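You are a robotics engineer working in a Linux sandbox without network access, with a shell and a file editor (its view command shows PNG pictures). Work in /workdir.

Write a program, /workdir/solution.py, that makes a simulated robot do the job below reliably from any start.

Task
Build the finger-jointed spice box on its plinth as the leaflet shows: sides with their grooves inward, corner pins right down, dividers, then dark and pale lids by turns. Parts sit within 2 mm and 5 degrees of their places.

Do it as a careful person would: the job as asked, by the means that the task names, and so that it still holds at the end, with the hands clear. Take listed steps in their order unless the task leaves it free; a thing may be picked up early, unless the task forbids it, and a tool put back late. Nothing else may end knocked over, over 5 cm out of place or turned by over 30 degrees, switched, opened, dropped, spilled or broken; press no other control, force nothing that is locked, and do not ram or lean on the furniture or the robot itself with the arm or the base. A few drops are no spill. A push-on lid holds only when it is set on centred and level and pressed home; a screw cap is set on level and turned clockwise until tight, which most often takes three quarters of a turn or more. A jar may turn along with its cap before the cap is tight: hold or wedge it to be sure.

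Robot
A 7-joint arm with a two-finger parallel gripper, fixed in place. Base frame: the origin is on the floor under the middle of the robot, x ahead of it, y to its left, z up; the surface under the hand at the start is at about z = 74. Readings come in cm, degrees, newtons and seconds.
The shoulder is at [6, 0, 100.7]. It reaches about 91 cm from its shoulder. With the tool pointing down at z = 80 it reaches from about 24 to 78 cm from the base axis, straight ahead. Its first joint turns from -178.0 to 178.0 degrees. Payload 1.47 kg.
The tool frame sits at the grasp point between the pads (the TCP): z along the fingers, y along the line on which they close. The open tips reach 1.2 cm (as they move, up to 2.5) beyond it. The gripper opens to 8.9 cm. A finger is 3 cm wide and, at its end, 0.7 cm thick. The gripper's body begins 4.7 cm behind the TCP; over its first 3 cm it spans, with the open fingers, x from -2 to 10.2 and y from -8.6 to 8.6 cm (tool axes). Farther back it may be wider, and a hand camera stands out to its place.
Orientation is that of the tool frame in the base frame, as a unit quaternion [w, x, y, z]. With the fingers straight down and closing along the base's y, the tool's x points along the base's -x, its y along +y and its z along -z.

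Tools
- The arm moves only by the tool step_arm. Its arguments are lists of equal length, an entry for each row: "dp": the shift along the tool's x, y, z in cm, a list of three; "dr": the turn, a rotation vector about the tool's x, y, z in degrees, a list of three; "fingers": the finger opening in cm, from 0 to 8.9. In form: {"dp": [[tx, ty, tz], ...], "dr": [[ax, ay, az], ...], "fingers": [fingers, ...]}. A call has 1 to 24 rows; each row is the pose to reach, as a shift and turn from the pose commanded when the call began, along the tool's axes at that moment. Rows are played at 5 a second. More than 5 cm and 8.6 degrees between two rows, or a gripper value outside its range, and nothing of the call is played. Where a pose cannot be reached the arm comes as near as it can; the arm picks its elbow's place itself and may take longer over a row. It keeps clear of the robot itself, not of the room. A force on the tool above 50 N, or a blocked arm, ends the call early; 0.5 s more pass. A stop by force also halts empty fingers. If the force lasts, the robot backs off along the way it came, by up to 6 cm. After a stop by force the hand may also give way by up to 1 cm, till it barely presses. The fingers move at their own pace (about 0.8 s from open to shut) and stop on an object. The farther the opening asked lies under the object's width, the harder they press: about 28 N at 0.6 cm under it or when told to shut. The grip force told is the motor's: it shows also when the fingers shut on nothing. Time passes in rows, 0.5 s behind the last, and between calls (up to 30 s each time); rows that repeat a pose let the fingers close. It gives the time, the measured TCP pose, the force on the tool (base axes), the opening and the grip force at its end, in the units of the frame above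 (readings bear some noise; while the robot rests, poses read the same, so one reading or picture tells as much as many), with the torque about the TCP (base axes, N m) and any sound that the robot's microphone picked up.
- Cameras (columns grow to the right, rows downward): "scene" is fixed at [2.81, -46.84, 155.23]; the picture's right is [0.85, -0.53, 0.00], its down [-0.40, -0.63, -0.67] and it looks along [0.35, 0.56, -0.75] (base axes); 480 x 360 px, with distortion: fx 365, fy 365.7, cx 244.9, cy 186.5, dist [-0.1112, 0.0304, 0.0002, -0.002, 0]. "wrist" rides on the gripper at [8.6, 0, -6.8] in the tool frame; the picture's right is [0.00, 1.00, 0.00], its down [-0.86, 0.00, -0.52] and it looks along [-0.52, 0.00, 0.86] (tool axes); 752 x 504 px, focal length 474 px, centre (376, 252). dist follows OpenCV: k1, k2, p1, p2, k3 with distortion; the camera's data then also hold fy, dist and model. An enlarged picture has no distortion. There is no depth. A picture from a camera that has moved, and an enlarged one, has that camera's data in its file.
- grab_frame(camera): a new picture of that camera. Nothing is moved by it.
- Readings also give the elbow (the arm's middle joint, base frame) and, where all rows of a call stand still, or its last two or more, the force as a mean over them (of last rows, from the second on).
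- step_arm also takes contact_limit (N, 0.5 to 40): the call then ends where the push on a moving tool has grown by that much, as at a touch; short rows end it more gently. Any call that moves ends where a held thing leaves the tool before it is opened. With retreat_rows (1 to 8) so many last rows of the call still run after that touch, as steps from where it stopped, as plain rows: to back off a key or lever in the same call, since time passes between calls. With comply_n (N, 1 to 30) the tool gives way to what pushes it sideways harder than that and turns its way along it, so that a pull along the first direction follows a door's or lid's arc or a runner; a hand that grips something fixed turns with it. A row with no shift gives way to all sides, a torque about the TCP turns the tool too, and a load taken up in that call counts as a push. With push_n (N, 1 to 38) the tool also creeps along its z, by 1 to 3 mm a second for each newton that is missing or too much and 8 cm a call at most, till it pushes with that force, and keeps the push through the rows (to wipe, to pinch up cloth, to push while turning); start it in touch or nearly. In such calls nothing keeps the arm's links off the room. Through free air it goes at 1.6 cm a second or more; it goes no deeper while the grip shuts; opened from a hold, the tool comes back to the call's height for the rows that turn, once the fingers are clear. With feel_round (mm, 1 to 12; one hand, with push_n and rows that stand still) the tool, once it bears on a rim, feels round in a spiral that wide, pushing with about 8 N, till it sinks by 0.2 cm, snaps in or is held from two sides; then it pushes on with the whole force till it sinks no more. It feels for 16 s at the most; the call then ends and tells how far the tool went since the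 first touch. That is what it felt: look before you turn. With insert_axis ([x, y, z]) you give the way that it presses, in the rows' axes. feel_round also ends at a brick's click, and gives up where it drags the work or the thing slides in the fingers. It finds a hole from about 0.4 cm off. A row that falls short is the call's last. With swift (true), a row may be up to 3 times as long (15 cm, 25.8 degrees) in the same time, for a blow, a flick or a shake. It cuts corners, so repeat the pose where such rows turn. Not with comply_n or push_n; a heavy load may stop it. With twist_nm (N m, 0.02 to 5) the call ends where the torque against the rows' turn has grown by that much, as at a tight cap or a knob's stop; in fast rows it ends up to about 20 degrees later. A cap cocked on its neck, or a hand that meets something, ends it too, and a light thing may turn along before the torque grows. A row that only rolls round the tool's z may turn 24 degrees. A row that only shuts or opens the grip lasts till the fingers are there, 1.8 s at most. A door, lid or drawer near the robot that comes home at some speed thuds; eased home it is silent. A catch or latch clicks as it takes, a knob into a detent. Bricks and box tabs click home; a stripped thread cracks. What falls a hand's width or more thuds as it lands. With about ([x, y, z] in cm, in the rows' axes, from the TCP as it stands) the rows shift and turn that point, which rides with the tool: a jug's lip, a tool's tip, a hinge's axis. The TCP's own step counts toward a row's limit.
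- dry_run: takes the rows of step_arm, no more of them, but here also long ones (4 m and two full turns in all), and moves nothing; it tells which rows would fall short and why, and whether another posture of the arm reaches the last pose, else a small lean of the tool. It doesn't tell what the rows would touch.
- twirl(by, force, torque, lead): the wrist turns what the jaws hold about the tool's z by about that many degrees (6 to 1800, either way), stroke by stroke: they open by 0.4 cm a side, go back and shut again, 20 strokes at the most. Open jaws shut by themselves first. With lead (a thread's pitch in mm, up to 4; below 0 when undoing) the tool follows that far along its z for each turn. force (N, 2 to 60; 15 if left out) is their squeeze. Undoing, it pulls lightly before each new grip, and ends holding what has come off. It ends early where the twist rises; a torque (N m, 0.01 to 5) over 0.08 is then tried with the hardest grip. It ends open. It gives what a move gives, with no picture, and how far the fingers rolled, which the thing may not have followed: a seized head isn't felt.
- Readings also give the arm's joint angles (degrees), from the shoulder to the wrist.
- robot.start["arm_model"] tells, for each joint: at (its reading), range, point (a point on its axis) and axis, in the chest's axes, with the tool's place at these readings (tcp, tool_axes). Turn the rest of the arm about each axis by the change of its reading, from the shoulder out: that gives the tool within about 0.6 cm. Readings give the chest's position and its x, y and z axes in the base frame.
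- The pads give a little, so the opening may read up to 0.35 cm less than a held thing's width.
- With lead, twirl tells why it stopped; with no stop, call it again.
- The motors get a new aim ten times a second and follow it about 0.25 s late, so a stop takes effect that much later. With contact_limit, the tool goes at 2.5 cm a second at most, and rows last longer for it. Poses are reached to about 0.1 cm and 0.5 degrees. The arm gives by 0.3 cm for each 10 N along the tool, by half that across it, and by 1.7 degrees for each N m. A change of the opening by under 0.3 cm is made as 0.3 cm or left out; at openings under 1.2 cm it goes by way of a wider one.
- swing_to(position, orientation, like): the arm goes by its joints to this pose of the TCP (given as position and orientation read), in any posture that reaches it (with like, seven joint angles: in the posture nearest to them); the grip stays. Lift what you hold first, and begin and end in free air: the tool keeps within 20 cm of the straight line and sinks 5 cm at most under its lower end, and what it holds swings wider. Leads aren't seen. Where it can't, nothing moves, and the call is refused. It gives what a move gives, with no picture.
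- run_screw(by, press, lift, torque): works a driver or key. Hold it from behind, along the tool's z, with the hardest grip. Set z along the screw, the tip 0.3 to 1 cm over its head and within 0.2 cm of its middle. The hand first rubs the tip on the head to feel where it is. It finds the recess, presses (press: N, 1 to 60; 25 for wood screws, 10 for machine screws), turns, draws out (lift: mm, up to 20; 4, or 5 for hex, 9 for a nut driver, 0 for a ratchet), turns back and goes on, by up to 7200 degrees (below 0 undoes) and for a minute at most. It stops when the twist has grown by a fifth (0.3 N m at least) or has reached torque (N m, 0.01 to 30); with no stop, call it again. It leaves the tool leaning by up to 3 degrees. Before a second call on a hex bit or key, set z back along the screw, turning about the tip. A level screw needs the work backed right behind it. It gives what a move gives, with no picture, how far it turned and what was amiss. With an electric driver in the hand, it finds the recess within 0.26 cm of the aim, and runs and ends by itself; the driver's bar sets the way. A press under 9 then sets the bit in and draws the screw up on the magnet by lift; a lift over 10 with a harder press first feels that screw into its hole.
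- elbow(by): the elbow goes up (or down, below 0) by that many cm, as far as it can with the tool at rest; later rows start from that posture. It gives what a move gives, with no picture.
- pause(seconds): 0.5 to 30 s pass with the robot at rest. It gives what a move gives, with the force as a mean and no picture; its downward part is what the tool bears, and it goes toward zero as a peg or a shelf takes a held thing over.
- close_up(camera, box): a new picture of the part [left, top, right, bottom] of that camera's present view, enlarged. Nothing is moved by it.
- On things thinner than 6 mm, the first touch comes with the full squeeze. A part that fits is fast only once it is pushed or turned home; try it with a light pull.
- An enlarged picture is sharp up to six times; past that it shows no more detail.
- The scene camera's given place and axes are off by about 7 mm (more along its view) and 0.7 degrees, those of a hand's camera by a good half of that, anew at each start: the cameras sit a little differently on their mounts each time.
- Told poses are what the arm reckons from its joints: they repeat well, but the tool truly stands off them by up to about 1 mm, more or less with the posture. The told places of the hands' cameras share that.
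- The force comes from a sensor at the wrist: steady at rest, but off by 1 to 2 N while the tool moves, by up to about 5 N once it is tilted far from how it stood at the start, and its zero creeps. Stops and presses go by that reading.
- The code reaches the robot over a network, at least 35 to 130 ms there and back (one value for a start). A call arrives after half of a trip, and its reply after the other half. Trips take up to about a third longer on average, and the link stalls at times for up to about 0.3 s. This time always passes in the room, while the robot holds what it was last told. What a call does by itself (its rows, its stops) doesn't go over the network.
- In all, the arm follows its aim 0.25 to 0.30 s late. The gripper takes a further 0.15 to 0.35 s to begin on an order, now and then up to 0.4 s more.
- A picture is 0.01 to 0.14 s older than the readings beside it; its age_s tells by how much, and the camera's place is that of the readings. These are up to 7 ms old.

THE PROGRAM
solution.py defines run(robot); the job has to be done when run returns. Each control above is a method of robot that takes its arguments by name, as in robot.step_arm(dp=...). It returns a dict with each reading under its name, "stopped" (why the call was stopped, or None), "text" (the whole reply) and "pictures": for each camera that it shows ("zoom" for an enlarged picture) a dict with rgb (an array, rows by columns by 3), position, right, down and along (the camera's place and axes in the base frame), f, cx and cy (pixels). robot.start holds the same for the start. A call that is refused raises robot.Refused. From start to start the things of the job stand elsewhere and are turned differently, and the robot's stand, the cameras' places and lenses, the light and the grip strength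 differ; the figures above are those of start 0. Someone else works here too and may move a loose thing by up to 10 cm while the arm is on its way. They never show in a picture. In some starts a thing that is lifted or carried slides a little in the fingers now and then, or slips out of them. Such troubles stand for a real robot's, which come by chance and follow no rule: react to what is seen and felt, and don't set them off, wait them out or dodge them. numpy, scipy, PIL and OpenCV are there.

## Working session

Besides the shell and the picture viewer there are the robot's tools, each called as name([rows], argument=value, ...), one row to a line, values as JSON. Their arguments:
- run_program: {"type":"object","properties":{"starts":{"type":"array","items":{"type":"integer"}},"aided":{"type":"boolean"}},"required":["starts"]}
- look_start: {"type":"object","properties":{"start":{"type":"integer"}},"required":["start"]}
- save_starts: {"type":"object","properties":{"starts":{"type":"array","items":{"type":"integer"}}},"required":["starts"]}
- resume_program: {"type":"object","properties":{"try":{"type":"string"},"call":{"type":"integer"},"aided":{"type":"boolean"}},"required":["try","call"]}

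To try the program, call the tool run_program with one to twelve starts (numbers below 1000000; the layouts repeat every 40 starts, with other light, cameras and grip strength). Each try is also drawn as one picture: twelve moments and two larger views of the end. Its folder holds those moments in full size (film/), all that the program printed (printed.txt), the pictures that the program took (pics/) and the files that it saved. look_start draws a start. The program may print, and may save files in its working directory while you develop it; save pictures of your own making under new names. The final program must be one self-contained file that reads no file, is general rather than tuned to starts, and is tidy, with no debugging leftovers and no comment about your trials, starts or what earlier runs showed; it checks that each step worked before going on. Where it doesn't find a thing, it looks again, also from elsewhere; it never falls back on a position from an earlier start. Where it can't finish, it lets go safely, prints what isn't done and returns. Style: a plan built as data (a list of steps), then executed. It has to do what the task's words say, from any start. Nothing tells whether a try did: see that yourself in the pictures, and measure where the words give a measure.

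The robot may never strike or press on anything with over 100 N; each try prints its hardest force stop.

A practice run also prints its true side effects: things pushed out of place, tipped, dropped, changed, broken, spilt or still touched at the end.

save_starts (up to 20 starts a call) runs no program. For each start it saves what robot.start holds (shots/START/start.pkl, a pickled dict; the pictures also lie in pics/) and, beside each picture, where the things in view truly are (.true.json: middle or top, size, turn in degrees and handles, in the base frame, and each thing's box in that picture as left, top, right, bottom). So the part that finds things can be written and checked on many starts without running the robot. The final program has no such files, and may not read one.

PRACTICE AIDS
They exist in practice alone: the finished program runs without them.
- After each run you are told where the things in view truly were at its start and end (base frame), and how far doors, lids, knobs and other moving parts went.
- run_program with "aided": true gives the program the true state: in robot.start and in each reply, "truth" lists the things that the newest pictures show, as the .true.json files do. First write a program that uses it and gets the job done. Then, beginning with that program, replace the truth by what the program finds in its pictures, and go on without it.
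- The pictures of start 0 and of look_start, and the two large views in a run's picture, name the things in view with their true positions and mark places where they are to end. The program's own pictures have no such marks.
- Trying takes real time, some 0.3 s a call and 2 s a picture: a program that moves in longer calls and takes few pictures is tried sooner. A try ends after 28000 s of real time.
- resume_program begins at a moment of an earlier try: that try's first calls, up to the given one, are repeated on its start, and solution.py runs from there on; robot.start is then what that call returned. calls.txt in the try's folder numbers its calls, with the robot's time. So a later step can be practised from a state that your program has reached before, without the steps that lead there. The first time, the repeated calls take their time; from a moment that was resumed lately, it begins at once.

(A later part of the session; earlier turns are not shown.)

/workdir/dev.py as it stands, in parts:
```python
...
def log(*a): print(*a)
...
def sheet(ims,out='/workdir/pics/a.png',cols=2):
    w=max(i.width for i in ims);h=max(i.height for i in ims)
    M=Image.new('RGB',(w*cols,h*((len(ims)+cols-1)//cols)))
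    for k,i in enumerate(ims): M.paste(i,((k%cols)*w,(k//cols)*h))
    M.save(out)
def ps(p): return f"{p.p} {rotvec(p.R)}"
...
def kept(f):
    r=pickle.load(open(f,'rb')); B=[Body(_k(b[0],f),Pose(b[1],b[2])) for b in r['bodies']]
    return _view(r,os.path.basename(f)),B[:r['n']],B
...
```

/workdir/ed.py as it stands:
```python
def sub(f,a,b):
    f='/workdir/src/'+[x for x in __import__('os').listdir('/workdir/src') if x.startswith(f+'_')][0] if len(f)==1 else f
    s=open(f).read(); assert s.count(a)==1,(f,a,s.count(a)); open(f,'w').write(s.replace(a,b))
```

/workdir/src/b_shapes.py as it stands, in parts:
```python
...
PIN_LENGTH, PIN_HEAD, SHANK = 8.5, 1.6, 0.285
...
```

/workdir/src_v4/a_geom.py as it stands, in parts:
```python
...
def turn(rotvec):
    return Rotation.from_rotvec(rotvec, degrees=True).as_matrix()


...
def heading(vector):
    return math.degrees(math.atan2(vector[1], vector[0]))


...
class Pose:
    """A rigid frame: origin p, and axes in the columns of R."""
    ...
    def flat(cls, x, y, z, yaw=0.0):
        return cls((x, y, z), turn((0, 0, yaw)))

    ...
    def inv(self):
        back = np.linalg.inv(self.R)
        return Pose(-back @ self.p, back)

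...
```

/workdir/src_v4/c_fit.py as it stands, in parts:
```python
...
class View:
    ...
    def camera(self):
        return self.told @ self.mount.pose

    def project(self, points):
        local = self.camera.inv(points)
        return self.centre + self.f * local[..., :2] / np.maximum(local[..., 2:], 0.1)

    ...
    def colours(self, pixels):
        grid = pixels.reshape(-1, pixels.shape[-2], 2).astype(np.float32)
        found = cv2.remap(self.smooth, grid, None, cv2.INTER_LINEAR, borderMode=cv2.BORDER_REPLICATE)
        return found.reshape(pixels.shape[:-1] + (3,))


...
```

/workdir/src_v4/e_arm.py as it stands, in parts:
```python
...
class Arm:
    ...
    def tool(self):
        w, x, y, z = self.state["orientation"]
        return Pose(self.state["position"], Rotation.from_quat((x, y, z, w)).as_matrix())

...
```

```bash
cd /workdir; sed -n 241,480p src/h_job.py; cat t51.py lg.sh
```

```text
        """The seat, shifted and turned as far as the parts that guide its two ends stand off theirs."""
        length, offsets = SHAPES[kind].size[0], np.zeros((2, 3))
        ends = seat(np.outer((0.5, -0.5), (length, 0, 0))) * (1, 1, 0) + HEIGHT * UP
        for offset, end, name in zip(offsets, ends, HANDLING[kind].guides):
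            guide = min((step for step in self.placed if step.kind == name), key=lambda step: math.dist(step.seat.p, end))
            offset += seat.R.T @ ((self.plinth.pose.inv @ self.placed[guide].pose @ guide.seat.inv)(end) - end)
        x, y, _ = offsets.mean(0)
        log("  lined up", *offsets)  #D
        return seat @ Pose.flat(x, y, 0, math.degrees((offsets[0, 1] - offsets[1, 1]) / length) * (kind != "pin"))

    def comes_down(self, place):
        """Lowers a side to the ledge, measuring it on the way. Returns whether nothing was in the way."""
        arm = self.arm
        self.travel(self.tool_for(place))
        for lift in (HEIGHT + 1.5, 1.5):
            self.measure_hold()
            arm.move(self.tool_for(place, self.height_over(place)))
            if arm.feel(self.tool_for(place, lift), 0.5):
                return False
        self.measure_hold()
        arm.feel(self.tool_for(place, -0.5), 0.1, 3.0)
        return self.height_over(place) < 1.2

    def slide_in(self, seat):
        """Stands a side on the edge of the ledge and slides it inward, its fingers between the others'."""
        arm = self.arm
        seat = seat @ Pose((seat.inv(self.lined_up(self.part.kind, seat).p)[0], -EASE, 0))
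        if self.part.distance_from(self.home @ seat) < WALL + 1:
            self.measure_hold()
            arm.feel(self.tool_for(seat, self.height_over(seat)), 0.12, 8.0)
            return
        gap = WALL + 0.22 if any(step.kind != self.part.kind for step in self.placed) else WALL / 2
        for farther in (0.0, 0.15, 0.4):
            outside = seat @ Pose((0, -gap - farther, 0))
            if self.comes_down(outside):
                break
        else:
            raise Trouble("the side met something on its way down")
        felt = self.height_over(outside) - 0.08
        lift = felt if felt > -0.07 else 0.03           # else it has slipped off the edge, and sight has to do
        log("  ledge", felt, arm.force, "aim-tool", arm.aim.p - arm.tool.p)  #D
        arm.move(self.tool_for(outside, lift))
        arm.feel(self.tool_for(seat, lift), 0.12, 8.0)
        log("  slid", arm.force, arm.tool.p - self.tool_for(seat).p)  #D
        if np.linalg.norm(arm.tool.p - self.tool_for(seat, lift).p) > 0.3:
            arm.move(self.tool_for(outside, lift + 0.1), stride=0.4)
            raise Trouble("the side does not slide in")

    def enters(self, mouth, handling):
        """Lowers the part a little way in. Returns whether it went in freely."""
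        arm, lifts = self.arm, handling.entry + np.linspace(1.2, -1.0, handling.probes + 1)
        arm.move(self.tool_for(mouth, lifts[0]))
        free = arm.force[2]
        return not any(arm.feel(self.tool_for(mouth, lift), 0.12, max(handling.touch, 3.5)) or arm.force[2] - free > handling.touch
                       for lift in lifts[1:])

    def lower_in(self, seat):
        """Enters a part where the sides truly stand, and lowers it toward the place where it belongs."""
        arm, handling = self.arm, HANDLING[self.part.kind]
        mouth, near = self.lined_up(self.part.kind, seat), max(min(handling.entry - 1.0, 1.2), handling.lowest)
        self.travel(self.tool_for(mouth))
        for x, y, yaw in NUDGES:
            top, foot = (pose @ Pose.flat(x, y, 0, yaw) for pose in (mouth, seat))
            arm.move(self.tool_for(top, handling.entry + 1.8), stride=2.0)
            self.measure_hold()
            if self.enters(top, handling) and not arm.feel(self.tool_for(foot, near), 0.25, max(handling.touch, 8.0)):
                arm.feel(self.tool_for(foot, handling.lowest), 0.1, max(handling.touch, 3.0))
            log("  lowered", (x, y, yaw), self.height_over(seat), arm.force, arm.state["wrist_torque"], "aim-tool", arm.aim.p - arm.tool.p)  #D
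            if self.height_over(seat) < handling.home:
                return
        raise Trouble(f"the {self.part.kind} does not go in")

    def pressed_home(self, part):
        """Presses on a part with the shut fingers, hard only if need be. Returns whether it is then right down."""
        arm, handling = self.arm, HANDLING[part.kind]
        tool = Pose(part.pose(part.shape.size * UP) + finger_tip(0) * UP, pointing(heading(arm.aim.R[:, 1]) - 90))
        over = tool.shifted(UP * (max(handling.lowest, 0) + 1.3))
        arm.move(arm.aim.shifted(UP * max(over.p[2] - arm.aim.p[2], 0)), over)
        arm.grip(0.0)
        for limit in (2.5, 6.0, 14.0):
            touched = arm.feel(tool.shifted(handling.pressed * UP), 0.1, limit)
            height = arm.tool.p[2] - tool.p[2]
            log("  pressed", limit, touched, arm.aim.p[2] - tool.p[2], height, arm.force)  #D
            if not touched or height < 0.13:
                break
        return -0.4 < height < 0.21

    @property
    def sides(self):
        return {step: part for step, part in self.placed.items() if step.kind.endswith("side")}

    def inspect(self):
        """Measures where the sides truly stand. An unpinned one that is off its seat, or a pin beside its bore, is done again."""
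        sides = self.sides
        if not sides:
            return
        view = self.view_from_above()
        self.plinth.put(self.datum)
        for side in reversed(sides.values()):
            for starts in ([Pose()], [Pose()] + slides(side.kind)):
                support, side.pose = refit(side, side.pose, (0.5, 0.5, 0, 0, 0, 2), [view], self.scene, (8, 5, 3, 2), starts)
                if support > SURE or len(sides) < len(self.placed):
                    break
        support = fit({side: (0.1, 0.1, 0, 0, 0, 0.3) for side in sides.values()}, [view], self.scene, (3, 2))
        log("  inspect", *[f"{(self.datum.inv(sides[s].pose.p) - s.seat.p)[:2]}{support[sides[s]]:.1f}" for s in PLAN if s in sides])  #D
        keep(view, "inspect", [self.plinth] + self.plinth.riders, self.scene)  #D
        amiss = [step for step, side in sides.items() if len(sides) == len(self.placed)
                 and (support[side] < 0.6 or side.distance_from(self.datum @ step.seat) > 0.35)]
        amiss += [step for step, part in self.placed.items() if step.kind == "pin" and not view.has("brass", part.pose(UNDER_HEAD))]
        for step in amiss:
            self.lose(self.placed.pop(step))
        if amiss:
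            raise Trouble(f"the {amiss[0].name} stands off its place")

    def square_up(self):
        """Where the work has spread the sides, pushes them back, low down, with the edge of the shut fingers."""
        arm = self.arm
        for _ in range(6):
            inward = {step: (self.datum @ step.seat).inv(side.pose.p)[1] for step, side in self.sides.items()}
            step = min(inward, key=inward.get)
            if inward[step] > -SLACK:
                return
            seat = self.home @ step.seat
            place = seat((0, -(WALL + FINGER) / 2 + 0.03, 2.2 + finger_tip(0)))
            tool = min((Pose(place, pointing(seat.yaw + yaw)) for yaw in (90, -90)), key=lambda pose: abs(bearing(pose) - 180))
            beside, arm.opening = tool.shifted(-0.8 * seat.R[:, 1]), 0.0
            self.travel(beside)
            if not arm.feel(beside, 0.5, 4.0):
                arm.feel(tool, 0.08, 6.0)
                log("  pushed", step.name, arm.tool.p - tool.p, arm.force)  #D
                arm.move(beside)
            self.rise()
            self.inspect()

    # ------------------------------------------------------------ the steps

    def advance(self, step):
        """Moves a part for this step once: to its seat, or to a rest where it can be taken better."""
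        if self.part:
            self.put_back()
        if self.lost:
            self.follow_racks()
            while self.lost:
                self.find_again(self.lost[0])
            self.inspect()
        if step.squared:
            self.square_up()
        self.search([step.kind])
        move = self.choose(step)
        if move.cost >= HOPELESS:
            self.shove(move.part)
            return
        part, goal = move.part, self.home @ move.goal if move.final else move.goal
        part.pose = move.pose
        self.tried += [move.pose @ move.grasp.pose, goal @ move.grasp.pose]
        self.take(part, move.grasp)
        if not move.final:
            if not self.put_down(goal):
                raise Trouble(f"the {step.kind} does not go into its stand")
            self.let_go()
            return
        getattr(self, step.method)(move.goal)
        self.let_go()
        part.pose = self.plinth.pose @ step.seat
        if step.method == "lower_in" and not self.pressed_home(part):
            raise Trouble(f"the {step.kind} is not right down")
        self.placed[step] = part
        self.plinth.riders.append(self.lost.pop())
        self.tried.clear()
        self.lose_strays()                      # they may have leant on this one
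        self.inspect()

    def recover(self):
        """Gets clear after a trouble. A part that has left the fingers is likeliest to be right under them."""
        arm, part = self.arm, self.part
        arm.wait(1.5)
        if part and arm.width < self.grasp.width - 0.3:
            log("DROPPED", part.kind, arm.tool.p, "in box frame", self.home.inv(arm.tool.p))  #D
            pose = arm.tool @ self.hold
            part.pose, self.part = pose.shifted(UP * (self.bench + 0.4 - pose(part.shape.corners)[:, 2].min())), None
            self.lose(part)
            del self.tried[-2:]
        elif not part and arm.opening == 0:
            arm.grip(arm.width + PLAY)
        self.rise()

    @property
    def undone(self):
        return [step for step in PLAN if step not in self.placed]

    def build(self):
        """Works through the plan, taking a step up again after a trouble."""
        moves = Counter()
        while self.undone:
            step = self.undone[0]
            log("==", step.name, self.arm.state["t"])  #D
            dump(self)  #D
            moves[step] += 1
            if moves[step] > PATIENCE:
                raise Trouble(f"{step.name}: given up")
            try:
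                self.advance(step)
            except Trouble as trouble:
                print(f"{step.name}: {trouble}")
                log("TROUBLE", trouble)  #D
                with suppress(Trouble):
                    self.recover()

    def withdraw(self):
        """Frees the hand and takes it clear. A part that cannot be put back is set down where it is."""
        with suppress(Trouble):
            if self.part:
                self.put_back()
        with suppress(Trouble):
            if self.part:
                self.arm.feel(self.arm.aim.shifted(-25 * UP), 0.3, 3.0)
                self.let_go()
            if self.plinth:
                self.rise()


def run(robot):
    builder = Builder(robot)
    try:
        builder.calibrate()
        builder.search(HANDLING)
        builder.find_racks()
        builder.build()
        builder.square_up()
    except Trouble as trouble:
        print(trouble)
    builder.withdraw()
    undone = ", ".join(step.name for step in builder.undone)
    print(f"not done: {undone}" if undone else "the box is built")
from dev import *
import sys
ims=[]
for a in sys.argv[1:]:
    run,n=a.split(':')
    f=glob.glob(f'runs/{run}/v{int(n):03d}_*')[0]
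    if 'examine' in f:
        V,kind,line,likely,B=kept_all(f)
        for v in V: ims.append(draw(v,[b for b in B if b.kind!='leaflet' and len(b.shape.edges)],B,0.85))
    else:
        v,b,B=kept(f); ims.append(draw(v,b,B,0.85))
sheet(ims)
#!/bin/bash
d=$(ls -d runs/$1* | tail -1); cut -c1-230 $d/log.txt | grep -v '^found\|^  swing\|STOP stopped in row [0-9]*: the force on' | sed ':a;N;$!ba;s/\n      \[v/ [v/g' | sed 's/  */ /g; s/\[ /[/g; s/ \]/]/g'
```

```bash
cd /workdir; export OMP_NUM_THREADS=1; ./lg.sh 036_start78 | grep -n -A28 "== corner pin 1" | head -90; cat dev.py; cat leantest.py; grep -h "  lean" runs/03[0-6]*/log.txt | awk '{printf "%.1f %.2f\n",$2,$3}' | sort -k2 -n | head -60 | tr '\n' ';'
```

```text
83:== corner pin 1 391.2
84- (state 5)
85- pushed near long side [-0.01 -0.02 -0.03] [-0.8 -1. 0.2]
86- inspect [0.05 -0.03]1.0 [0.03 0.07]1.0 [0.1 0.1]1.0 [-0.07 0.04]1.0 [v040]
87-choice 0.9 True [53.13 3.99 74.4] [-0. 0. -180.] grasp [-0. 0. 9.82] [0. 180. 0.] 1.1 goal [11.45 5.9 -0.9] [-0. -0. 120.]
88- sight 0.65 [0.01 0.03 -0.06] [-0.01 -0.06 -0.02] [v041]
89- sight 0.8 [0.01 0.05 0.01] [0.22 -0.03 -0.03] [v042]
90- gripped 1.07 27.8 [-0.2 -1.1 0.3] [v043]
91- lined up [0.07 -0.07 0.] [0.03 -0.15 0.]
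92- lean -12.2 0.154
93- hold 0.58 0.64 [1.74 0. 0.26] [0. -12.2 0.01]
94- box [-0.01 -0.05] -0.002 [v044]
95- lowered (0, 0, 0) 0.411 [-2.1 3.6 3.2] [0.21, -0.09, 0.01] aim-tool [0. -0.27 -0.26]
96- SOUND : thud
97- pressed 2.5 False -0.8 -0.835 [-0.1 -0.5 0.7]
98-TROUBLE the pin is not right down
99:== corner pin 1 463.9
100- (state 6) [v045]
101- rack rack 0.98 [-0.03 -0.02 -0.] [0. 0. 0.01] [-0.03 -0.03 -0.] [-0. 0. 0.01] [v046]
102- rack small rack 1.0 [-0.02 -0.01 -0.] [0. -0. 0.01] [-0.05 -0.01 -0.] [0. -0. 0.01]
103- examine pin [20.63 48.67 73.8] [v047]
104- identify [(0.88, 0.4), (0.88, 0.39), (0.87, 0.39), (0.87, 0.39), (0.61, -0.14)]
105- level 0.876 0.73 5.398
106- inspect [-0.01 -0.02]1.0 [-0.28 0.12]1.0 [0.1 0.17]1.0 [-0.27 0.]1.0 [v048]
107-TROUBLE the left short side stands off its place
108-== left short side 523.9
109- (state 7) [v049]
110- rack rack 0.99 [-0. -0.01 -0.] [0. -0. 0.02] [0.05 -0.1 -0.] [-0. 0. 0.02] [v050]
111- rack small rack 1.0 [0. 0.01 -0.] [-0. 0. 0.01] [0.01 -0.09 -0.] [-0. 0. 0.01]
112- examine short side [28.01 51.96 73.8] [v051]
113- identify [(0.52, -1.96), (0.44, 0.06), (0.52, 0.04), (0.45, 0.12), (0.92, 0.23)]
114- level 0.917 0.917 0.059
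115- examine short side [44.58 35.74 73.8] [v052]
116- identify [(0.55, 0.01), (0.48, 0.04), (0.44, 0.06), (0.43, 0.13), (0.96, 0.2)]
117- level 0.963 0.959 0.145
118- inspect [-0.02 -0.05]1.0 [-0.28 0.09]1.0 [v053]
119-choice 0.2 True [28.11 51.93 76.13] [-0. 0. -133.2] grasp [0. 0. 6.22] [0. 180. 0.] 1.4 goal [11.45 0. 0.] [-0. 0. 90.]
120- sight 0.99 [-0.03 0.03 0.05] [0.06 0.05 -0.14] [v054]
121- sight 0.99 [-0. -0. -0.02] [0.03 -0. 0.21] [v055]
122- gripped 1.39 28.1 [-0.2 -1.2 0.8] [v056]
123- lined up [0.17 0.28 0.] [0.04 0.01 0.]
124- hold 0.88 0.67 [0.01 -0.04 0.05] [0.01 -0.09 -0.07]
125- box [-0.04 0.03] 0.042 [v057]
126- inspect [-0.02 -0.04]0.9 [-0.28 0.1]0.9 [-0. 0.18]1.0 [v058]
127-== right short side 656.7
--
146:== corner pin 1 781.8
147- (state 9) [v069]
148- rack rack 0.99 [-0.02 0. -0.] [0. -0. 0.] [0.03 0.15 -0.] [0. 0. 0.] [v070]
149- rack small rack 1.0 [0.03 -0.02 -0.] [-0. 0. 0.02] [0.02 -0.06 -0.] [-0. 0. 0.02]
150- examine pin [19.91 50.2 73.8] [v071]
151- identify [(0.9, 0.38), (0.9, 0.39), (0.88, 0.39), (0.9, 0.4), (0.9, 0.41)]
152- level 0.9 0.723 4.98
153- inspect [-0.02 -0.03]1.0 [-0.05 0.1]1.0 [0.01 0.18]1.0 [-0.12 -0.02]1.0 [v072]
154-choice 0.9 True [57.18 6.52 74.4] [0. 0. 180.] grasp [-0. 0. 9.82] [0. 180. 0.] 1.1 goal [11.45 5.9 -0.9] [-0. -0. 120.]
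155- sight 0.57 [-0.03 0.02 -0.05] [-0.02 -0.04 0.01] [v073]
156- sight 0.77 [0.05 0.01 0.] [0.08 -0.02 0.01] [v074]
157- gripped 1.07 28.0 [-0.2 -1.2 0.4] [v075]
158- lined up [0.2 -0.05 0.] [0.15 -0.11 0.]
159- lean 0.2 0.803
160- hold 0.74 0.73 [-0. -0. 0.04] [0. 0. -0.]
161- box [0. -0.01] 0.016 [v076]
162- lowered (0, 0, 0) 0.158 [-0.1 -1.5 0.1] [0.17, -0.12, 0.0] aim-tool [-0.01 0.07 -0.01]
163- pressed 2.5 True 0.027 0.045 [-0.4 -1. 0.9]
164- inspect [-0.01 -0.07]1.0 [0.03 0.05]1.0 [0.02 -0.02]1.0 [-0.11 -0.04]1.0 [v077]
165-== corner pin 2 903.4
166- (state 10) [v078]
167- rack rack 0.99 [-0.01 -0.01 -0.] [0. 0. 0.05] [-0.07 -0.03 -0.] [-0. 0. 0.05] [v079]
168- rack small rack 1.0 [0.01 -0.02 -0.] [-0. -0. -0.04] [-0.08 0.1 -0.] [-0. -0. -0.04]
169- examine pin [19.75 50.43 73.8] [v080]
170- identify [(0.88, 0.39), (0.88, 0.38), (0.89, 0.38), (0.89, 0.38), (0.88, 0.4)]
171- level 0.876 0.726 5.019
172- inspect [-0.02 -0.07]1.0 [0.02 0.06]0.9 [0.02 -0.]1.0 [-0.12 -0.04]1.0 [v081]
173-choice 0.9 True [50.59 8.05 74.4] [0. -0. 180.] grasp [-0. 0. 9.82] [0. 180. 0.] 1.1 goal [11.45 -5.9 -0.9] [-0. -0. 120.]
174- sight 0.79 [-0.02 0.02 -0.05] [-0.01 -0.06 0.] [v082]
import pickle,glob,os,json,sys
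exec(''.join(open(f).read() for f in sorted(glob.glob('/workdir/src/[a-z]_*.py'))))
def log(*a): print(*a)
def keep(*a): pass
from PIL import Image, ImageDraw
np.set_printoptions(precision=3,suppress=True,linewidth=170)
def tool_of(st):
    q=st['orientation']; return Pose(st['position'],Rotation.from_quat(list(q[1:])+[q[0]]).as_matrix())
def view_of(f,mount):
    r=pickle.load(open(f,'rb')); st=r.get('state',r); p=r['pictures'].get('wrist') or r['pictures']['zoom']
    v=View(p,tool_of(st),st['width'],mount); v.truth=r.get('truth'); v.name=os.path.basename(f); return v
def draw(view,bodies,scene=(),sc=1.0,reach=2):
    im=Image.fromarray(view.rgb).resize((int(752*sc),int(504*sc)),Image.LANCZOS); d=ImageDraw.Draw(im)
    for b in bodies:
        l=outline(b,view,list(dict.fromkeys(list(bodies)+list(scene))))
        if not len(l.local): continue
        l.search(reach)
        for p,m,f,w in zip((l.pixels()+.5)*sc,l.misses(),l.found,l.weight):
            c=('lime' if w>.5 else 'cyan') if f and abs(m)<1.5 else 'red'
            d.rectangle([p[0]-.6,p[1]-.6,p[0]+.6,p[1]+.6],fill=c)
    d.text((3,3),getattr(view,'name',''),fill='yellow')
    return im
def sheet(ims,out='/workdir/pics/a.png',cols=2):
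    w=max(i.width for i in ims);h=max(i.height for i in ims)
    M=Image.new('RGB',(w*cols,h*((len(ims)+cols-1)//cols)))
    for k,i in enumerate(ims): M.paste(i,((k%cols)*w,(k//cols)*h))
    M.save(out)
def ps(p): return f"{p.p} {rotvec(p.R)}"
KIND={'long finger-jointed side':'long side','short finger-jointed side':'short side','long divider':'long divider','cross divider':'cross divider','brass corner pin':'pin','walnut bay lid':'dark lid','pine bay lid':'pale lid'}
def bodies_of(truth):
    return [Body(KIND[t['name']],Pose.flat(t['centre'][0],t['centre'][1],t['foot_top_z'][0],t['yaw'])) for t in truth if t['name'] in KIND]
def slabs(B):
    return [Body('rack',b.pose,Shape().solid('dark',[block(30,8,(-.4,1.4)) if b.kind!='pin' else block(4,4,(-.6,3))])) for b in B if 'lid' not in b.kind]
def fitted(s):
    p,R,L=pickle.load(open(f'runs/008_start{s}/fit.pk','rb'))
    return Body('mount',Pose(p,R),Shape()),[Body(k,Pose(a,b)) for k,a,b in L]
def _view(r,name=''):
    told=Pose(*r['told'])
    pic=dict(rgb=cv2.imdecode(r['rgb'],1),f=r['f'],cx=r['centre'][0]+.5,cy=r['centre'][1]+.5,position=told.p,right=told.R[:,0],down=told.R[:,1],along=told.R[:,2])
    v=View(pic,Pose(*r['tool']),1,Body('mount',Pose(*r['mount']),Shape())); v.hand.shape.boxes=r['hand']; v.name=name; v.truth=r.get('truth')
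    return v
def _k(k,f): return {'rack':'slot','small rack':'small slot'}.get(k,k) if int(f.split('runs/')[1][:3])<=35 else k
def kept(f):
    r=pickle.load(open(f,'rb')); B=[Body(_k(b[0],f),Pose(b[1],b[2])) for b in r['bodies']]
    return _view(r,os.path.basename(f)),B[:r['n']],B
def kept_all(f):
    r=pickle.load(open(f,'rb')); B=[Body(_k(b[0],f),Pose(b[1],b[2])) for b in r['bodies']]
    return [_view(v,f[5:]) for v in r['views']],r['kind'],r['line'],r['likely'] and Pose(*r['likely']),B
def state(run,n):
    import types
    f=sorted(glob.glob(f'runs/{run}*'))[-1]+f'/state_{n:02d}.pk'
    class U(pickle.Unpickler):
        def find_class(s,m,n): return globals()[n] if n in globals() and not m.startswith(('numpy','scipy')) else super().find_class(m,n)
    t,b=U(open(f,'rb')).load(); b.placed={PLAN[k]:p for k,p in b.placed.items()}
    for x in sum(b.stands.values(),[]): x.kind=_k(x.kind,f)
    b.racks=getattr(b,'racks',{})
    for x in b.scene+b.lost: x.shape=SHAPES[x.kind]
    return b

def _truth(kind):
    name = {"pin": "pin", "long side": "long finger", "short side": "short finger"}.get(kind, kind)
    return [(x["centre"], x.get("yaw"), x.get("tilt")) for x in View.truth or [] if name in x["name"]]
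_again = Builder.find_again
def find_again(self, part):
    _again(self, part); log("  truth", _truth(part.kind))
Builder.find_again = find_again
class Done(Exception): pass
def back_home(self, goal):
    self.put_back(); raise Done
Builder.back_home = back_home
def trial(self, kind, gap):
    arm = self.arm
    step = Step("test " + kind, kind, next(s.seat for s in PLAN if s.kind == kind), "back_home")
    parts = [p for p in self.loose if p.kind == kind and p.stand]
    options = []
    for part in parts:
        if kind.endswith("divider"):
            for s in (1, -1):
                g = part.pose @ Pose((0, s * (2.1 + gap), -0.4))
                if self.room_for(part, g) > 0.2: options.append((part, g, -s * part.pose.R[:, 1]))
        else:
            for yaw in (0, 180):
                options.append((part, self.home @ Pose.flat(0, 9.5 + gap, -LEDGE, yaw), -self.home.R[:, 1]))
    best = []
    for part, goal, way in options:
        obstacles = self.obstacles(part)
        for g in seating_grasps(kind):
            best.append((g.effort(part.pose, obstacles) + g.effort(goal, obstacles) + g.cost - self.home.inv(goal.p)[1] / 5, part, goal, g, way))
    if not best: return
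    cost, part, goal, grasp, way = min(best, key=lambda b: b[0])
    log("== TRIAL", kind, cost, ps(goal), arm.state["t"]); dump(self)
    if cost >= 60: return
    self.take(part, grasp)
    self.travel(goal @ self.hold.inv); arm.feel((goal @ self.hold.inv).shifted(-0.1 * UP), 0.3, 3.0)
    part.pose, self.part = arm.tool @ self.hold, None
    self.lose(part)
    arm.grip(6.0); arm.move(arm.aim.shifted(1.2 * UP)); arm.move(arm.aim.shifted(way * (3.6 if kind.endswith("divider") else 4.2)), stride=0.4); arm.wait(1.0)
    self.rise()
    others = [p for p in self.loose if p.kind == kind]
    for n in range(7):
        log("==", step.name, arm.state["t"]); dump(self)
        try: self.advance(step)
        except Done:
            log("DONE", kind, n); break
        except Trouble as t:
            log("TROUBLE", t)
            with suppress(Trouble): self.recover()
    self.tried.clear()
    if self.part: self.put_back()
    for p in self.lost: self.loose.append(p); p.stand = self.free_stands(p.kind) and min(self.free_stands(p.kind), key=lambda s: math.dist(s.pose.p, p.pose.p)) or None
    self.lost.clear()
def run(robot):
    b = Builder(robot); b.calibrate(); b.search(HANDLING)
    for kind, gap in (("long divider", 3.6), ("cross divider", 2.9), ("cross divider", 6.2), ("long side", 7.1)):
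        try: trial(b, kind, gap)
        except Trouble as t:
            log("TRIAL TROUBLE", t)
            with suppress(Trouble): b.recover(); b.part and b.put_back()
    b.withdraw()

_choose = Builder.choose
def choose(self, step):
    strays = [p for p in self.loose if p.kind == step.kind and not p.stand]
    if not strays: return _choose(self, step)
    best = self.easiest(strays[-1], step)
    log("choice", round(best.cost, 1), best.final, ps(best.pose), "grasp", ps(best.grasp.pose), best.grasp.width, "goal", ps(best.goal))
    return best
Builder.choose = choose
-12.2 0.15;-0.2 0.25;-0.0 0.27;-0.0 0.29;-0.2 0.29;-1.6 0.30;-0.2 0.32;-0.2 0.33;-2.0 0.33;-13.0 0.34;-0.2 0.35;-0.0 0.36;0.2 0.36;0.4 0.36;-0.6 0.37;0.2 0.37;0.2 0.38;-0.0 0.39;-0.0 0.40;-0.0 0.40;-1.8 0.40;-0.0 0.41;-0.0 0.41;-0.0 0.41;-0.2 0.42;-0.0 0.43;-0.0 0.43;-0.0 0.43;-6.6 0.44;-0.0 0.45;-0.2 0.45;-0.4 0.45;-0.0 0.46;-0.0 0.48;-0.2 0.48;-0.0 0.50;-0.0 0.50;-0.0 0.51;-0.2 0.51;-0.0 0.52;0.2 0.52;0.2 0.52;-0.0 0.53;-0.2 0.53;0.2 0.53;0.8 0.53;-0.2 0.54;-0.4 0.54;0.2 0.54;-0.2 0.55;0.2 0.56;0.2 0.56;-0.0 0.58;-0.0 0.58;1.4 0.58;0.4 0.59;-0.0 0.60;0.2 0.60;-0.2 0.61;0.2 0.61;
```

```bash
cd /workdir; export OMP_NUM_THREADS=1; cat > t56.py <<'E'
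from dev import *
import sys
ims=[]
for a in sys.argv[1:]:
    run,n=a.split(':')
    f=glob.glob(f'runs/{run}/v{int(n):03d}_*')[0]
    v,b,B=kept(f)
    im=Image.fromarray(v.rgb).crop((256,170,496,400)).resize((720,690),Image.LANCZOS)
    ims.append(im)
sheet(ims)
E
python3 t56.py 036_start78:44 036_start78:76; grep -l "lean -13.0\|lean -6.6\|lean -2.0 0.33\|lean -1.6 0.3" runs/03*/log.txt; grep -h -A4 "lean -13.0\|lean -6.6\|lean -2.0 0.33\|lean -1.6 0.3\|lean -1.8 0.4" runs/03*/log.txt | cut -c1-200
```

```text
runs/031_start101/log.txt
runs/035_start66/log.txt
  lean -1.8 0.403
  hold 0.54 0.56 [0.26 0.   0.08] [ 0.  -1.8  0. ]
  box [-0.02  0.04] -0.004
      [v046]
  lowered (0, 0, 0) 0.095 [-0.3  0.5  0. ] [-0.07, -0.05, 0.02] aim-tool [ 0.01 -0.03  0.05]
--
  lean -1.6 0.3
  hold 0.39 0.48 [ 0.23 -0.    0.04] [-0.  -1.6 -0. ]
  box [0.03 0.02] -0.056
      [v066]
  lowered (0, 0, 0) 0.164 [-0.2  0.4  0. ] [-0.05, -0.04, 0.02] aim-tool [-0.05  0.01 -0.01]
--
  lean -6.6 0.442
  hold 0.19 0.3 [1.01 0.   0.04] [-0.   -6.6   0.02]
  box [-0.03  0.12] 0.077
      [v047]
  STOP stopped in row 19: the force on the tool [-0.2 -0.3  0.7] 1.09
--
  lean -2.0 0.332
  hold 0.6 0.62 [ 0.31 -0.   -0.02] [-0.   -2.    0.01]
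  box [-0.03  0.1 ] 0.043
      [v049]
  STOP stopped in row 19: the force on the tool [-0.1 -0.1 -0.4] 1.09
--
  lean -13.0 0.343
  hold 0.27 0.27 [ 1.99 -0.    0.24] [ -0.02 -13.     0.12]
  box [-0.01  0.04] 0.009
      [v051]
  STOP stopped in row 9: the force on the tool  [0.  0.2 1.1] 1.02
```

View /workdir/pics/a.png

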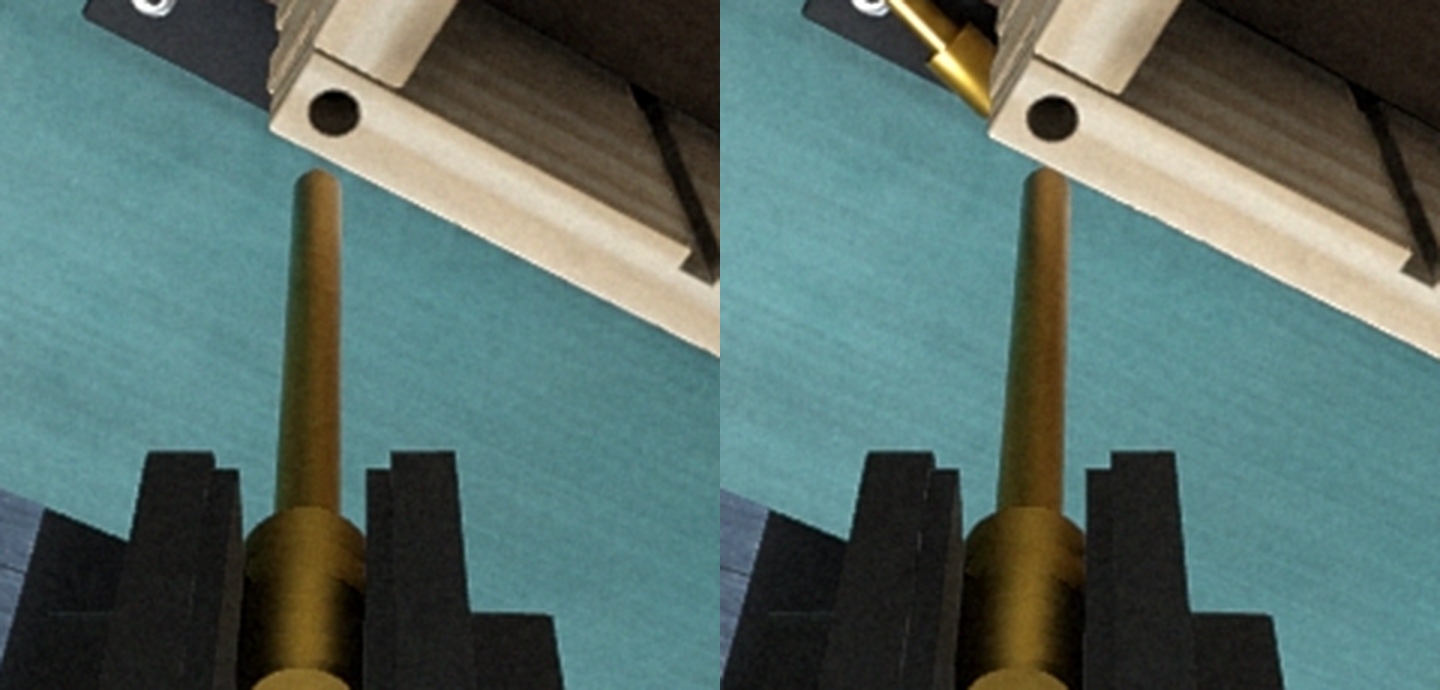

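```bash
cd /workdir; export OMP_NUM_THREADS=1; cat > t57.py <<'E'
from dev import *
import sys,re
def curve(pin,pads,view):
    leans = np.arange(-14, 14, 0.2)
    poses = [pads @ Pose(R=turn((0, lean, 0))) @ pads.inv @ pin for lean in leans]
    ends = np.array([pose((0, 0, 0.45)) for pose in poses])
    pixels, radii = view.project(ends), SHANK * view.f / view.camera.inv(ends)[:, 2]
    angles = np.radians(heading(pixels[-1] - pixels[0]) + np.linspace(-50, 50, 15))
    arc = np.column_stack([np.cos(angles), np.sin(angles)])
    inner, outer = (np.log(view.colours(pixels[:, None] + (radii + aside)[:, None, None] * arc) + 20) for aside in (-1.2, 1.2))
    steps = np.linalg.norm(outer - inner, axis=2)
    passed = np.maximum.accumulate(steps[:, 6:9].mean(1))
    scores = np.sqrt(steps[5:]).mean(1) ** 2 - 1.5 * passed[:-5]
    return leans[5:],scores,np.sqrt(steps[5:]).mean(1) ** 2,passed[:-5],pixels[5:]
for a,lean in (('036_start78:44',-12.2),('036_start78:76',0)):
    run,n=a.split(':')
    f=glob.glob(f'runs/{run}/v{int(n):03d}_*')[0]
    view,b,B=kept(f); pin=b[0].pose
    pads = Pose.flat(*view.tool((0, 0, 1.5)), heading(view.tool.R[:, 1]) - 90)
    pin=pads @ Pose(R=turn((0, -lean, 0))) @ pads.inv @ pin
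    print(a,ps(view.tool.inv@pin))
    for r in list(zip(*curve(pin,pads,view)))[::3]: print('%.1f %.2f %.2f %.2f'%r[:4],r[4].round(1))
E
python3 t57.py
```

```text
036_start78:44 [0.033 0.    9.75 ] [  -0.    -179.961   -0.   ]
-13.0 0.11 0.18 0.04 [364.5 276.5]
-12.4 0.14 0.21 0.04 [364.4 274.5]
-11.8 0.12 0.19 0.04 [364.4 272.6]
-11.2 -0.09 0.14 0.15 [364.4 270.6]
-10.6 -0.05 0.18 0.15 [364.4 268.7]
-10.0 -0.08 0.15 0.15 [364.3 266.7]
-9.4 -0.09 0.14 0.15 [364.3 264.8]
-8.8 -0.05 0.17 0.15 [364.3 262.8]
-8.2 -0.04 0.19 0.15 [364.3 260.9]
-7.6 -0.07 0.16 0.15 [364.3 258.9]
-7.0 -0.06 0.17 0.15 [364.2 257. ]
-6.4 -0.05 0.17 0.15 [364.2 255. ]
-5.8 -0.03 0.20 0.15 [364.2 253.1]
-5.2 -0.06 0.17 0.15 [364.2 251.1]
-4.6 -0.06 0.17 0.15 [364.1 249.2]
-4.0 -0.07 0.15 0.15 [364.1 247.3]
-3.4 -0.07 0.16 0.15 [364.1 245.3]
-2.8 -0.06 0.17 0.15 [364.  243.4]
-2.2 -0.07 0.16 0.15 [364.  241.5]
-1.6 -0.04 0.18 0.15 [364.  239.6]
-1.0 -0.04 0.19 0.15 [363.9 237.6]
-0.4 0.06 0.29 0.15 [363.9 235.7]
0.2 0.13 0.36 0.15 [363.9 233.8]
0.8 -0.16 0.48 0.43 [363.9 231.9]
1.4 -0.27 0.44 0.47 [363.8 230. ]
2.0 -0.56 0.15 0.48 [363.8 228.1]
2.6 -1.06 0.11 0.78 [363.8 226.1]
3.2 -1.04 0.13 0.78 [363.7 224.2]
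3.8 -0.65 0.52 0.78 [363.7 222.3]
4.4 -0.50 0.67 0.78 [363.6 220.4]
5.0 -2.44 0.16 1.73 [363.6 218.5]
5.6 -2.43 0.17 1.73 [363.6 216.6]
6.2 -2.23 0.37 1.73 [363.5 214.7]
6.8 -2.15 0.44 1.73 [363.5 212.8]
7.4 -1.81 0.79 1.73 [363.5 210.9]
8.0 -1.45 1.15 1.73 [363.4 209. ]
8.6 -1.55 1.04 1.73 [363.4 207.1]
9.2 -3.46 0.21 2.44 [363.3 205.2]
9.8 -3.60 0.07 2.44 [363.3 203.4]
10.4 -3.58 0.09 2.44 [363.3 201.5]
11.0 -3.47 0.20 2.44 [363.2 199.6]
11.6 -3.11 0.56 2.44 [363.2 197.7]
12.2 -3.17 0.50 2.44 [363.1 195.8]
12.8 -3.21 0.45 2.44 [363.1 193.9]
13.4 -3.62 0.05 2.44 [363.  192.1]
036_start78:76 [ 0.039 -0.     9.75 ] [   0.    -179.882    0.   ]
-13.0 0.11 0.16 0.03 [364.5 276.2]
-12.4 0.04 0.15 0.07 [364.5 274.3]
-11.8 0.05 0.16 0.07 [364.5 272.3]
-11.2 0.04 0.15 0.07 [364.5 270.3]
-10.6 0.06 0.17 0.07 [364.4 268.4]
-10.0 0.08 0.19 0.07 [364.4 266.4]
-9.4 0.07 0.18 0.07 [364.4 264.5]
-8.8 0.05 0.15 0.07 [364.4 262.5]
-8.2 -0.01 0.15 0.11 [364.4 260.6]
-7.6 0.02 0.19 0.11 [364.3 258.6]
-7.0 0.02 0.19 0.11 [364.3 256.7]
-6.4 -0.01 0.15 0.11 [364.3 254.7]
-5.8 -0.03 0.14 0.12 [364.3 252.8]
-5.2 -0.00 0.18 0.12 [364.2 250.9]
-4.6 -0.03 0.15 0.12 [364.2 248.9]
-4.0 -0.02 0.16 0.12 [364.2 247. ]
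-3.4 0.00 0.18 0.12 [364.2 245.1]
-2.8 -0.01 0.17 0.12 [364.1 243.1]
-2.2 -0.03 0.15 0.12 [364.1 241.2]
-1.6 -0.01 0.17 0.12 [364.1 239.3]
-1.0 0.00 0.18 0.12 [364.  237.4]
-0.4 0.21 0.39 0.12 [364.  235.4]
0.2 0.80 0.98 0.12 [364.  233.5]
0.8 -0.02 0.53 0.36 [363.9 231.6]
1.4 -1.41 0.13 1.03 [363.9 229.7]
2.0 -1.46 0.09 1.03 [363.9 227.8]
2.6 -1.39 0.15 1.03 [363.8 225.9]
3.2 -0.91 0.63 1.03 [363.8 223.9]
3.8 -0.89 0.65 1.03 [363.8 222. ]
4.4 -2.69 0.12 1.87 [363.7 220.1]
5.0 -2.67 0.14 1.87 [363.7 218.2]
5.6 -2.55 0.26 1.87 [363.7 216.3]
6.2 -2.41 0.40 1.87 [363.6 214.4]
6.8 -2.08 0.73 1.87 [363.6 212.5]
7.4 -1.45 1.36 1.87 [363.5 210.6]
8.0 -1.79 1.02 1.87 [363.5 208.7]
8.6 -3.72 0.14 2.57 [363.5 206.8]
9.2 -3.79 0.06 2.57 [363.4 205. ]
9.8 -3.79 0.06 2.57 [363.4 203.1]
10.4 -3.57 0.28 2.57 [363.3 201.2]
11.0 -3.27 0.58 2.57 [363.3 199.3]
11.6 -3.13 0.73 2.57 [363.2 197.4]
12.2 -3.44 0.41 2.57 [363.2 195.5]
12.8 -3.81 0.04 2.57 [363.2 193.6]
13.4 -3.74 0.11 2.57 [363.1 191.8]
```

```bash
cd /workdir; export OMP_NUM_THREADS=1; python3 - <<'E'
from ed import sub
sub('c','scores.max() > 0.12','scores.max() > 0.24')
E
./lg.sh 036_start82 | grep -n -B22 -A6 "fingers met something" | cut -c1-200 | head -120
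```

```text
163- identify [(0.99, 0.72), (0.99, 0.72), (0.99, 0.72), (0.99, 0.72), (0.99, 0.72)]
164- level 0.991 0.991 0.051
165- inspect [0.02 -0.06]0.9 [-0. 0.]1.0 [0.06 0.02]0.9 [-0.05 -0.02]0.9 [v074]
166-choice 0.6 True [35.78 23.61 74.23] [-0. 0. 120.] grasp [0. 0. 5.68] [0. 180. 0.] 0.5 goal [5.5 0. 0.5] [-0. 0. 90.]
167- sight 0.92 [0.01 -0.17 -0.01] [0.01 -0.01 0.26] [v075]
168- sight 0.71 [-0.03 0.02 0.06] [0. 0.05 -0.13] [v076]
169- gripped 0.47 26.6 [-0.5 0.5 -0.6] [v077]
170- lined up [0.02 0. 0.] [-0.05 -0.01 0.]
171- STOP stopped in row 6: the held thing left th [-0.1 0.7 -0.6] 0.0
172-TROUBLE stopped in row 6: the held thing left the tool; the commanded pose is now the measured one
173-DROPPED cross divider [35.93 23.68 91.5] in box frame [-23.91 9.64 15.36]
174-== cross divider 2 858.7
175- (state 12) [v078]
176- rack rack 0.81 [-0.02 -0.03 -0.] [0. -0. -0.04] [0.02 0.13 -0.] [0. -0. -0.04] [v079]
177- rack small rack 0.82 [-0. -0.07 -0.] [-0. 0. 0.11] [0.05 -0.04 -0.] [-0. 0. 0.11]
178- examine cross divider [35.72 25.47 73.84] [v080]
179- identify [(0.82, 0.24), (0.86, 0.27), (0.81, 0.24), (0.82, 0.24), (0.21, -0.05)]
180- level 0.863 0.923 0.831
181- inspect [0. -0.08]0.9 [-0.03 -0.03]0.9 [0.03 -0.]0.9 [-0.06 -0.05]0.9 [v081]
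182-choice 42.9 False [30.84 20.72 75.91] [-80.9 46.7 -46.7] grasp [1. -2.08 2.75] [0. 127.3 127.3] 5.5 goal [-4.12 63.62 75.94] [-72. 64.9 -64.9]
183- sight 1.0 [0. -0.01 -0.] [-0.01 0.01 -0.02] [v082]
184- sight 1.0 [0. 0.03 -0.02] [-0.01 -0.09 -0.15] [v083]
185:TROUBLE the fingers met something at the cross divider
186-== cross divider 2 960.5
187- (state 13) [v084]
188- rack rack 0.8 [-0.01 -0.03 -0.] [0. -0. -0.05] [0.11 0.03 -0.] [-0. -0. -0.05] [v085]
189- rack small rack 0.89 [0.01 -0.09 -0.] [-0. 0. 0.13] [0.14 -0.04 -0.] [0. 0. 0.13]
190- examine cross divider [32.92 18.33 73.84] [v086]
191- identify [(0.96, 0.36), (0.94, 0.35), (0.96, 0.36), (0.96, 0.36), (0.96, 0.36)]
192- level 0.96 0.976 1.484
193- inspect [0. -0.07]0.9 [-0.02 -0.02]1.0 [0.03 0.01]0.9 [-0.05 -0.02]0.9 [v087]
194-choice 43.8 False [30.72 20.54 75.92] [-81.1 46.2 -46.2] grasp [1. -2.08 2.75] [-90. 0. 0.] 5.5 goal [-1.67 66.64 75.94] [-6.5 124.3 -124.2]
195- sight 0.97 [0.03 0.03 -0.01] [-0.04 0. 0.01] [v088]
196- sight 0.96 [0.03 -0.1 0.02] [-0.07 -0.02 -0.24] [v089]
197:TROUBLE the fingers met something at the cross divider
198-== cross divider 2 1065.3
199- (state 14) [v090]
200- rack rack 0.81 [-0. -0.03 -0.] [0. -0. -0.03] [-0.14 0.01 -0.] [-0. -0. -0.03] [v091]
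201- rack small rack 0.88 [-0.02 -0.06 -0.] [-0. 0. 0.12] [0.02 0.02 -0.] [-0. 0. 0.12]
202- examine cross divider [32.9 18.3 73.84] [v092]
203- identify [(0.97, 0.38), (0.97, 0.38), (0.97, 0.38), (0.97, 0.38), (0.97, 0.38)]
```

```bash
cd /workdir; ./lg.sh 036_start84 | grep -n -B62 -A22 "TROUBLE the cross divider does not go in" | cut -c1-200 | head -120
```

```text
169- rack rack 0.76 [0.01 -0.1 -0.] [0. -0. 0.03] [-0.04 -0.08 -0.] [-0. -0. 0.03] [v076]
170- rack small rack 0.88 [0. 0.18 -0.] [-0. 0. -0.29] [-0.14 -0.03 -0.] [-0. 0. -0.29]
171- examine cross divider [36.41 -2.48 73.83] [v077]
172- identify [(0.93, 0.09), (0.94, 0.09), (0.94, 0.09), (0.93, 0.09), (0.94, 0.09)]
173- level 0.938 0.941 0.107
174- inspect [-0.09 -0.05]0.7 [-0.08 0.03]1.0 [-0.02 -0.02]0.9 [-0.09 -0.02]0.9 [v078]
175-choice 0.6 True [36.39 -2.55 74.29] [-0. 0. 83.7] grasp [0. 0. 5.68] [0. 180. 0.] 0.5 goal [-5.5 0. 0.5] [-0. -0. 90.]
176- sight 1.0 [0.03 -0.01 0.03] [-0. 0. 0.16] [v079]
177- sight 0.98 [0.01 -0.01 -0.03] [0.04 0.1 0.15] [v080]
178- gripped 0.48 26.9 [0.1 -0.1 0.] [v081]
179- lined up [0.03 0.08 0.] [-0.06 0.09 0.]
180- STOP stopped in row 6: the held thing left th [-0.4 0.3 0.1] 0.0
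181-TROUBLE stopped in row 6: the held thing left the tool; the commanded pose is now the measured one
182-DROPPED cross divider [36.42 -2.47 91.4] in box frame [-22.68 10.3 15.27]
183-== cross divider 3 869.7
184- (state 13) [v082]
185- rack rack 0.76 [0.11 -0.08 -0.] [0. 0. 0.14] [-0.02 0.06 -0.] [0. 0. 0.14] [v083]
186- rack small rack 0.84 [0.01 0.22 -0.] [0. 0. -0.08] [-0.05 -0.14 -0.] [0. 0. -0.08]
187- examine cross divider [33.8 -1.95 73.83] [v084]
188- identify [(0.88, 0.79), (0.87, 0.79), (0.87, 0.79), (0.88, 0.79), (0.37, -1.98)]
189- level 0.876 0.874 0.149
190- inspect [-0.08 -0.06]0.7 [-0.06 0.02]1.0 [-0. -0.02]0.9 [-0.07 -0.05]0.9 [v085]
191-choice 32.5 False [36.66 -2.09 75.98] [-72.3 -64.4 64.4] grasp [-1.56 -2.47 2.75] [-84.9 35.2 -35.2] 5.5 goal [31.31 -7.02 79.79] [-64.7 72.1 64.7]
192- sight 0.94 [0.06 0.07 -0.] [0.01 -0.07 0.08] [v086]
193- sight 0.97 [-0. 0.02 -0.] [0.08 -0.01 -0.09] [v087]
194- gripped 5.48 27.9 [-0.7 -0.2 0.] [v088]
195- put down 0.0 1.498 [0.4 0.4 0.6] 5.48
196- put down -0.11 1.478 [0.2 0.4 0.5] 5.48
197- put down 0.11 1.468 [0.1 0.8 0.3] 5.48
198- put down -0.22 1.468 [0.2 0.6 0.4] 5.48
199- put down 0.22 1.478 [0.2 0.5 0.3] 5.48
200- put down -0.33 1.488 [0.2 0.6 0.4] 5.48
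201- put down 0.33 0.078 [0.3 0.7 0.3] 5.48
202-== cross divider 3 1008.6
203- (state 14) [v089]
204- rack rack 0.76 [0.02 -0.11 -0.] [0. -0. 0.07] [0.03 -0.03 -0.] [0. -0. 0.07] [v090]
205- rack small rack 0.88 [-0. 0.23 -0.] [-0. 0. -0.28] [0.1 -0.05 -0.] [0. 0. -0.28]
206- examine cross divider [31.43 -4.3 73.83] [v091]
207- identify [(0.95, 0.13), (0.95, 0.13), (0.95, 0.13), (0.95, 0.13), (0.95, 0.13)]
208- level 0.949 0.958 0.433
209- inspect [-0.07 -0.03]0.7 [-0.04 0.05]1.0 [0.01 0.]0.9 [-0.07 -0.03]0.8 [v092]
210-choice 11.2 True [31.1 -7.05 79.85] [-73.8 -66.3 -73.8] grasp [1.62 0. 7.24] [-0. -140. -0.] 0.5 goal [-5.5 0. 0.5] [-0. -0. 90.]
211- sight 0.71 [-0.02 0.15 0.1] [0.89 -0. 0.11] [v093]
212- sight 0.71 [-0.05 -0. -0.11] [-0.1 0.01 0.06] [v094]
213- gripped 0.48 26.2 [-0.3 0.9 0.4] [v095]
214- lined up [0.06 0.04 0.] [-0.04 0.07 0.]
215- box [0. -0.02] 0.109 [v096]
216- lowered (0, 0, 0) 5.221 [-2. 0.5 2.1] [-0.05, -0.34, -0.06] aim-tool [-0.03 -0.09 -0.09]
217- box [0.02 -0.01] 0.077 [v097]
218- lowered (0, 0.09, 0) 5.251 [-2.2 0.2 1.7] [-0.08, -0.32, -0.09] aim-tool [-0.08 -0.03 -0.12]
219- box [0.01 -0.02] 0.071 [v098]
220- lowered (0, -0.09, 0) 5.061 [-2.1 0.1 1.2] [-0.04, -0.28, -0.06] aim-tool [-0.01 -0.03 -0.01]
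221- box [0. -0.02] 0.055 [v099]
222- lowered (0.15, 0, 0) 4.931 [-1.8 0.1 -0.1] [-0.01, -0.18, -0.02] aim-tool [0.02 -0.05 -0.01]
223- box [0.01 0.01] 0.054 [v100]
224- lowered (-0.15, 0, 0) 5.001 [-2. -0.1 2.5] [-0.01, -0.33, -0.03] aim-tool [-0.02 -0.05 -0.19]
225- box [0.01 -0.02] 0.063 [v101]
226- lowered (0, 0, 0.6) 5.021 [-2.1 -0.3 2.6] [-0.01, -0.31, -0.02] aim-tool [-0.06 -0.03 -0.21]
227- box [0. -0.03] 0.076 [v102]
228- lowered (0, 0, -0.6) 5.011 [-2.1 0.1 2.4] [-0.04, -0.33, -0.05] aim-tool [-0.03 -0.05 -0.2]
229- box [-0.01 -0.] 0.064 [v103]
230- lowered (0, 0, 0) 5.011 [-1.9 0.2 2.1] [-0.07, -0.28, -0.09] aim-tool [-0.06 -0.07 -0.2]
231:TROUBLE the cross divider does not go in
232-== cross divider 3 1182.2
233- (state 15)
234- put down 0.0 1.767 [-0.7 0.1 0.1] 0.48
235- put down -0.11 1.737 [-0.9 -0.2 0.] 0.48
236- put down 0.11 1.717 [-1.1 0.3 -0.3] 0.48
237- put down -0.22 1.727 [-0.9 0. -0.2] 0.48
238- put down 0.22 1.717 [-0.7 -0.1 0.] 0.48
239- put down -0.33 1.717 [-0.8 0.1 -0.4] 0.48
240- put down 0.33 0.337 [-0.7 -0.1 -0.1] 0.48 [v104]
241- rack rack 0.72 [0.11 -0.1 -0.] [0. 0. 0.14] [-0.05 -0.08 -0.] [0. 0. 0.14] [v105]
242- rack small rack 0.94 [-0.03 -0.12 -0.] [-0. -0. 0.2] [-0.03 -0.07 -0.] [-0. 0. 0.2]
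243- examine cross divider [36.45 -3.36 73.83] [v106]
244- identify [(0.94, 0.1), (0.93, 0.09), (0.93, 0.09), (0.93, 0.09), (0.94, 0.1)]
245- level 0.938 0.931 0.225
246- inspect [-0.1 -0.03]0.7 [-0.08 0.05]0.9 [-0.03 0.]0.9 [-0.12 -0.02]0.9 [v107]
247-choice 0.6 True [36.43 -2.9 74.28] [-0. -0. 83.5] grasp [0. 0. 5.68] [0. 180. 0.] 0.5 goal [-5.5 0. 0.5] [-0. -0. 90.]
248- sight 1.0 [0.02 0.01 0.02] [-0. 0.01 0.07] [v108]
249- sight 0.97 [0.01 -0. -0.03] [0.09 0.05 0.13] [v109]
250- gripped 0.48 26.6 [-0.5 -0.1 0.4] [v110]
251- lined up [0.05 0.09 0.] [-0.04 0.1 0.]
252- box [0.02 0.03] 0.036 [v111]
253- lowered (0, 0, 0) 1.867 [-1. 0.1 -0.1] [-0.01, -0.14, -0.01] aim-tool [0. -0.04 -0.02]
```

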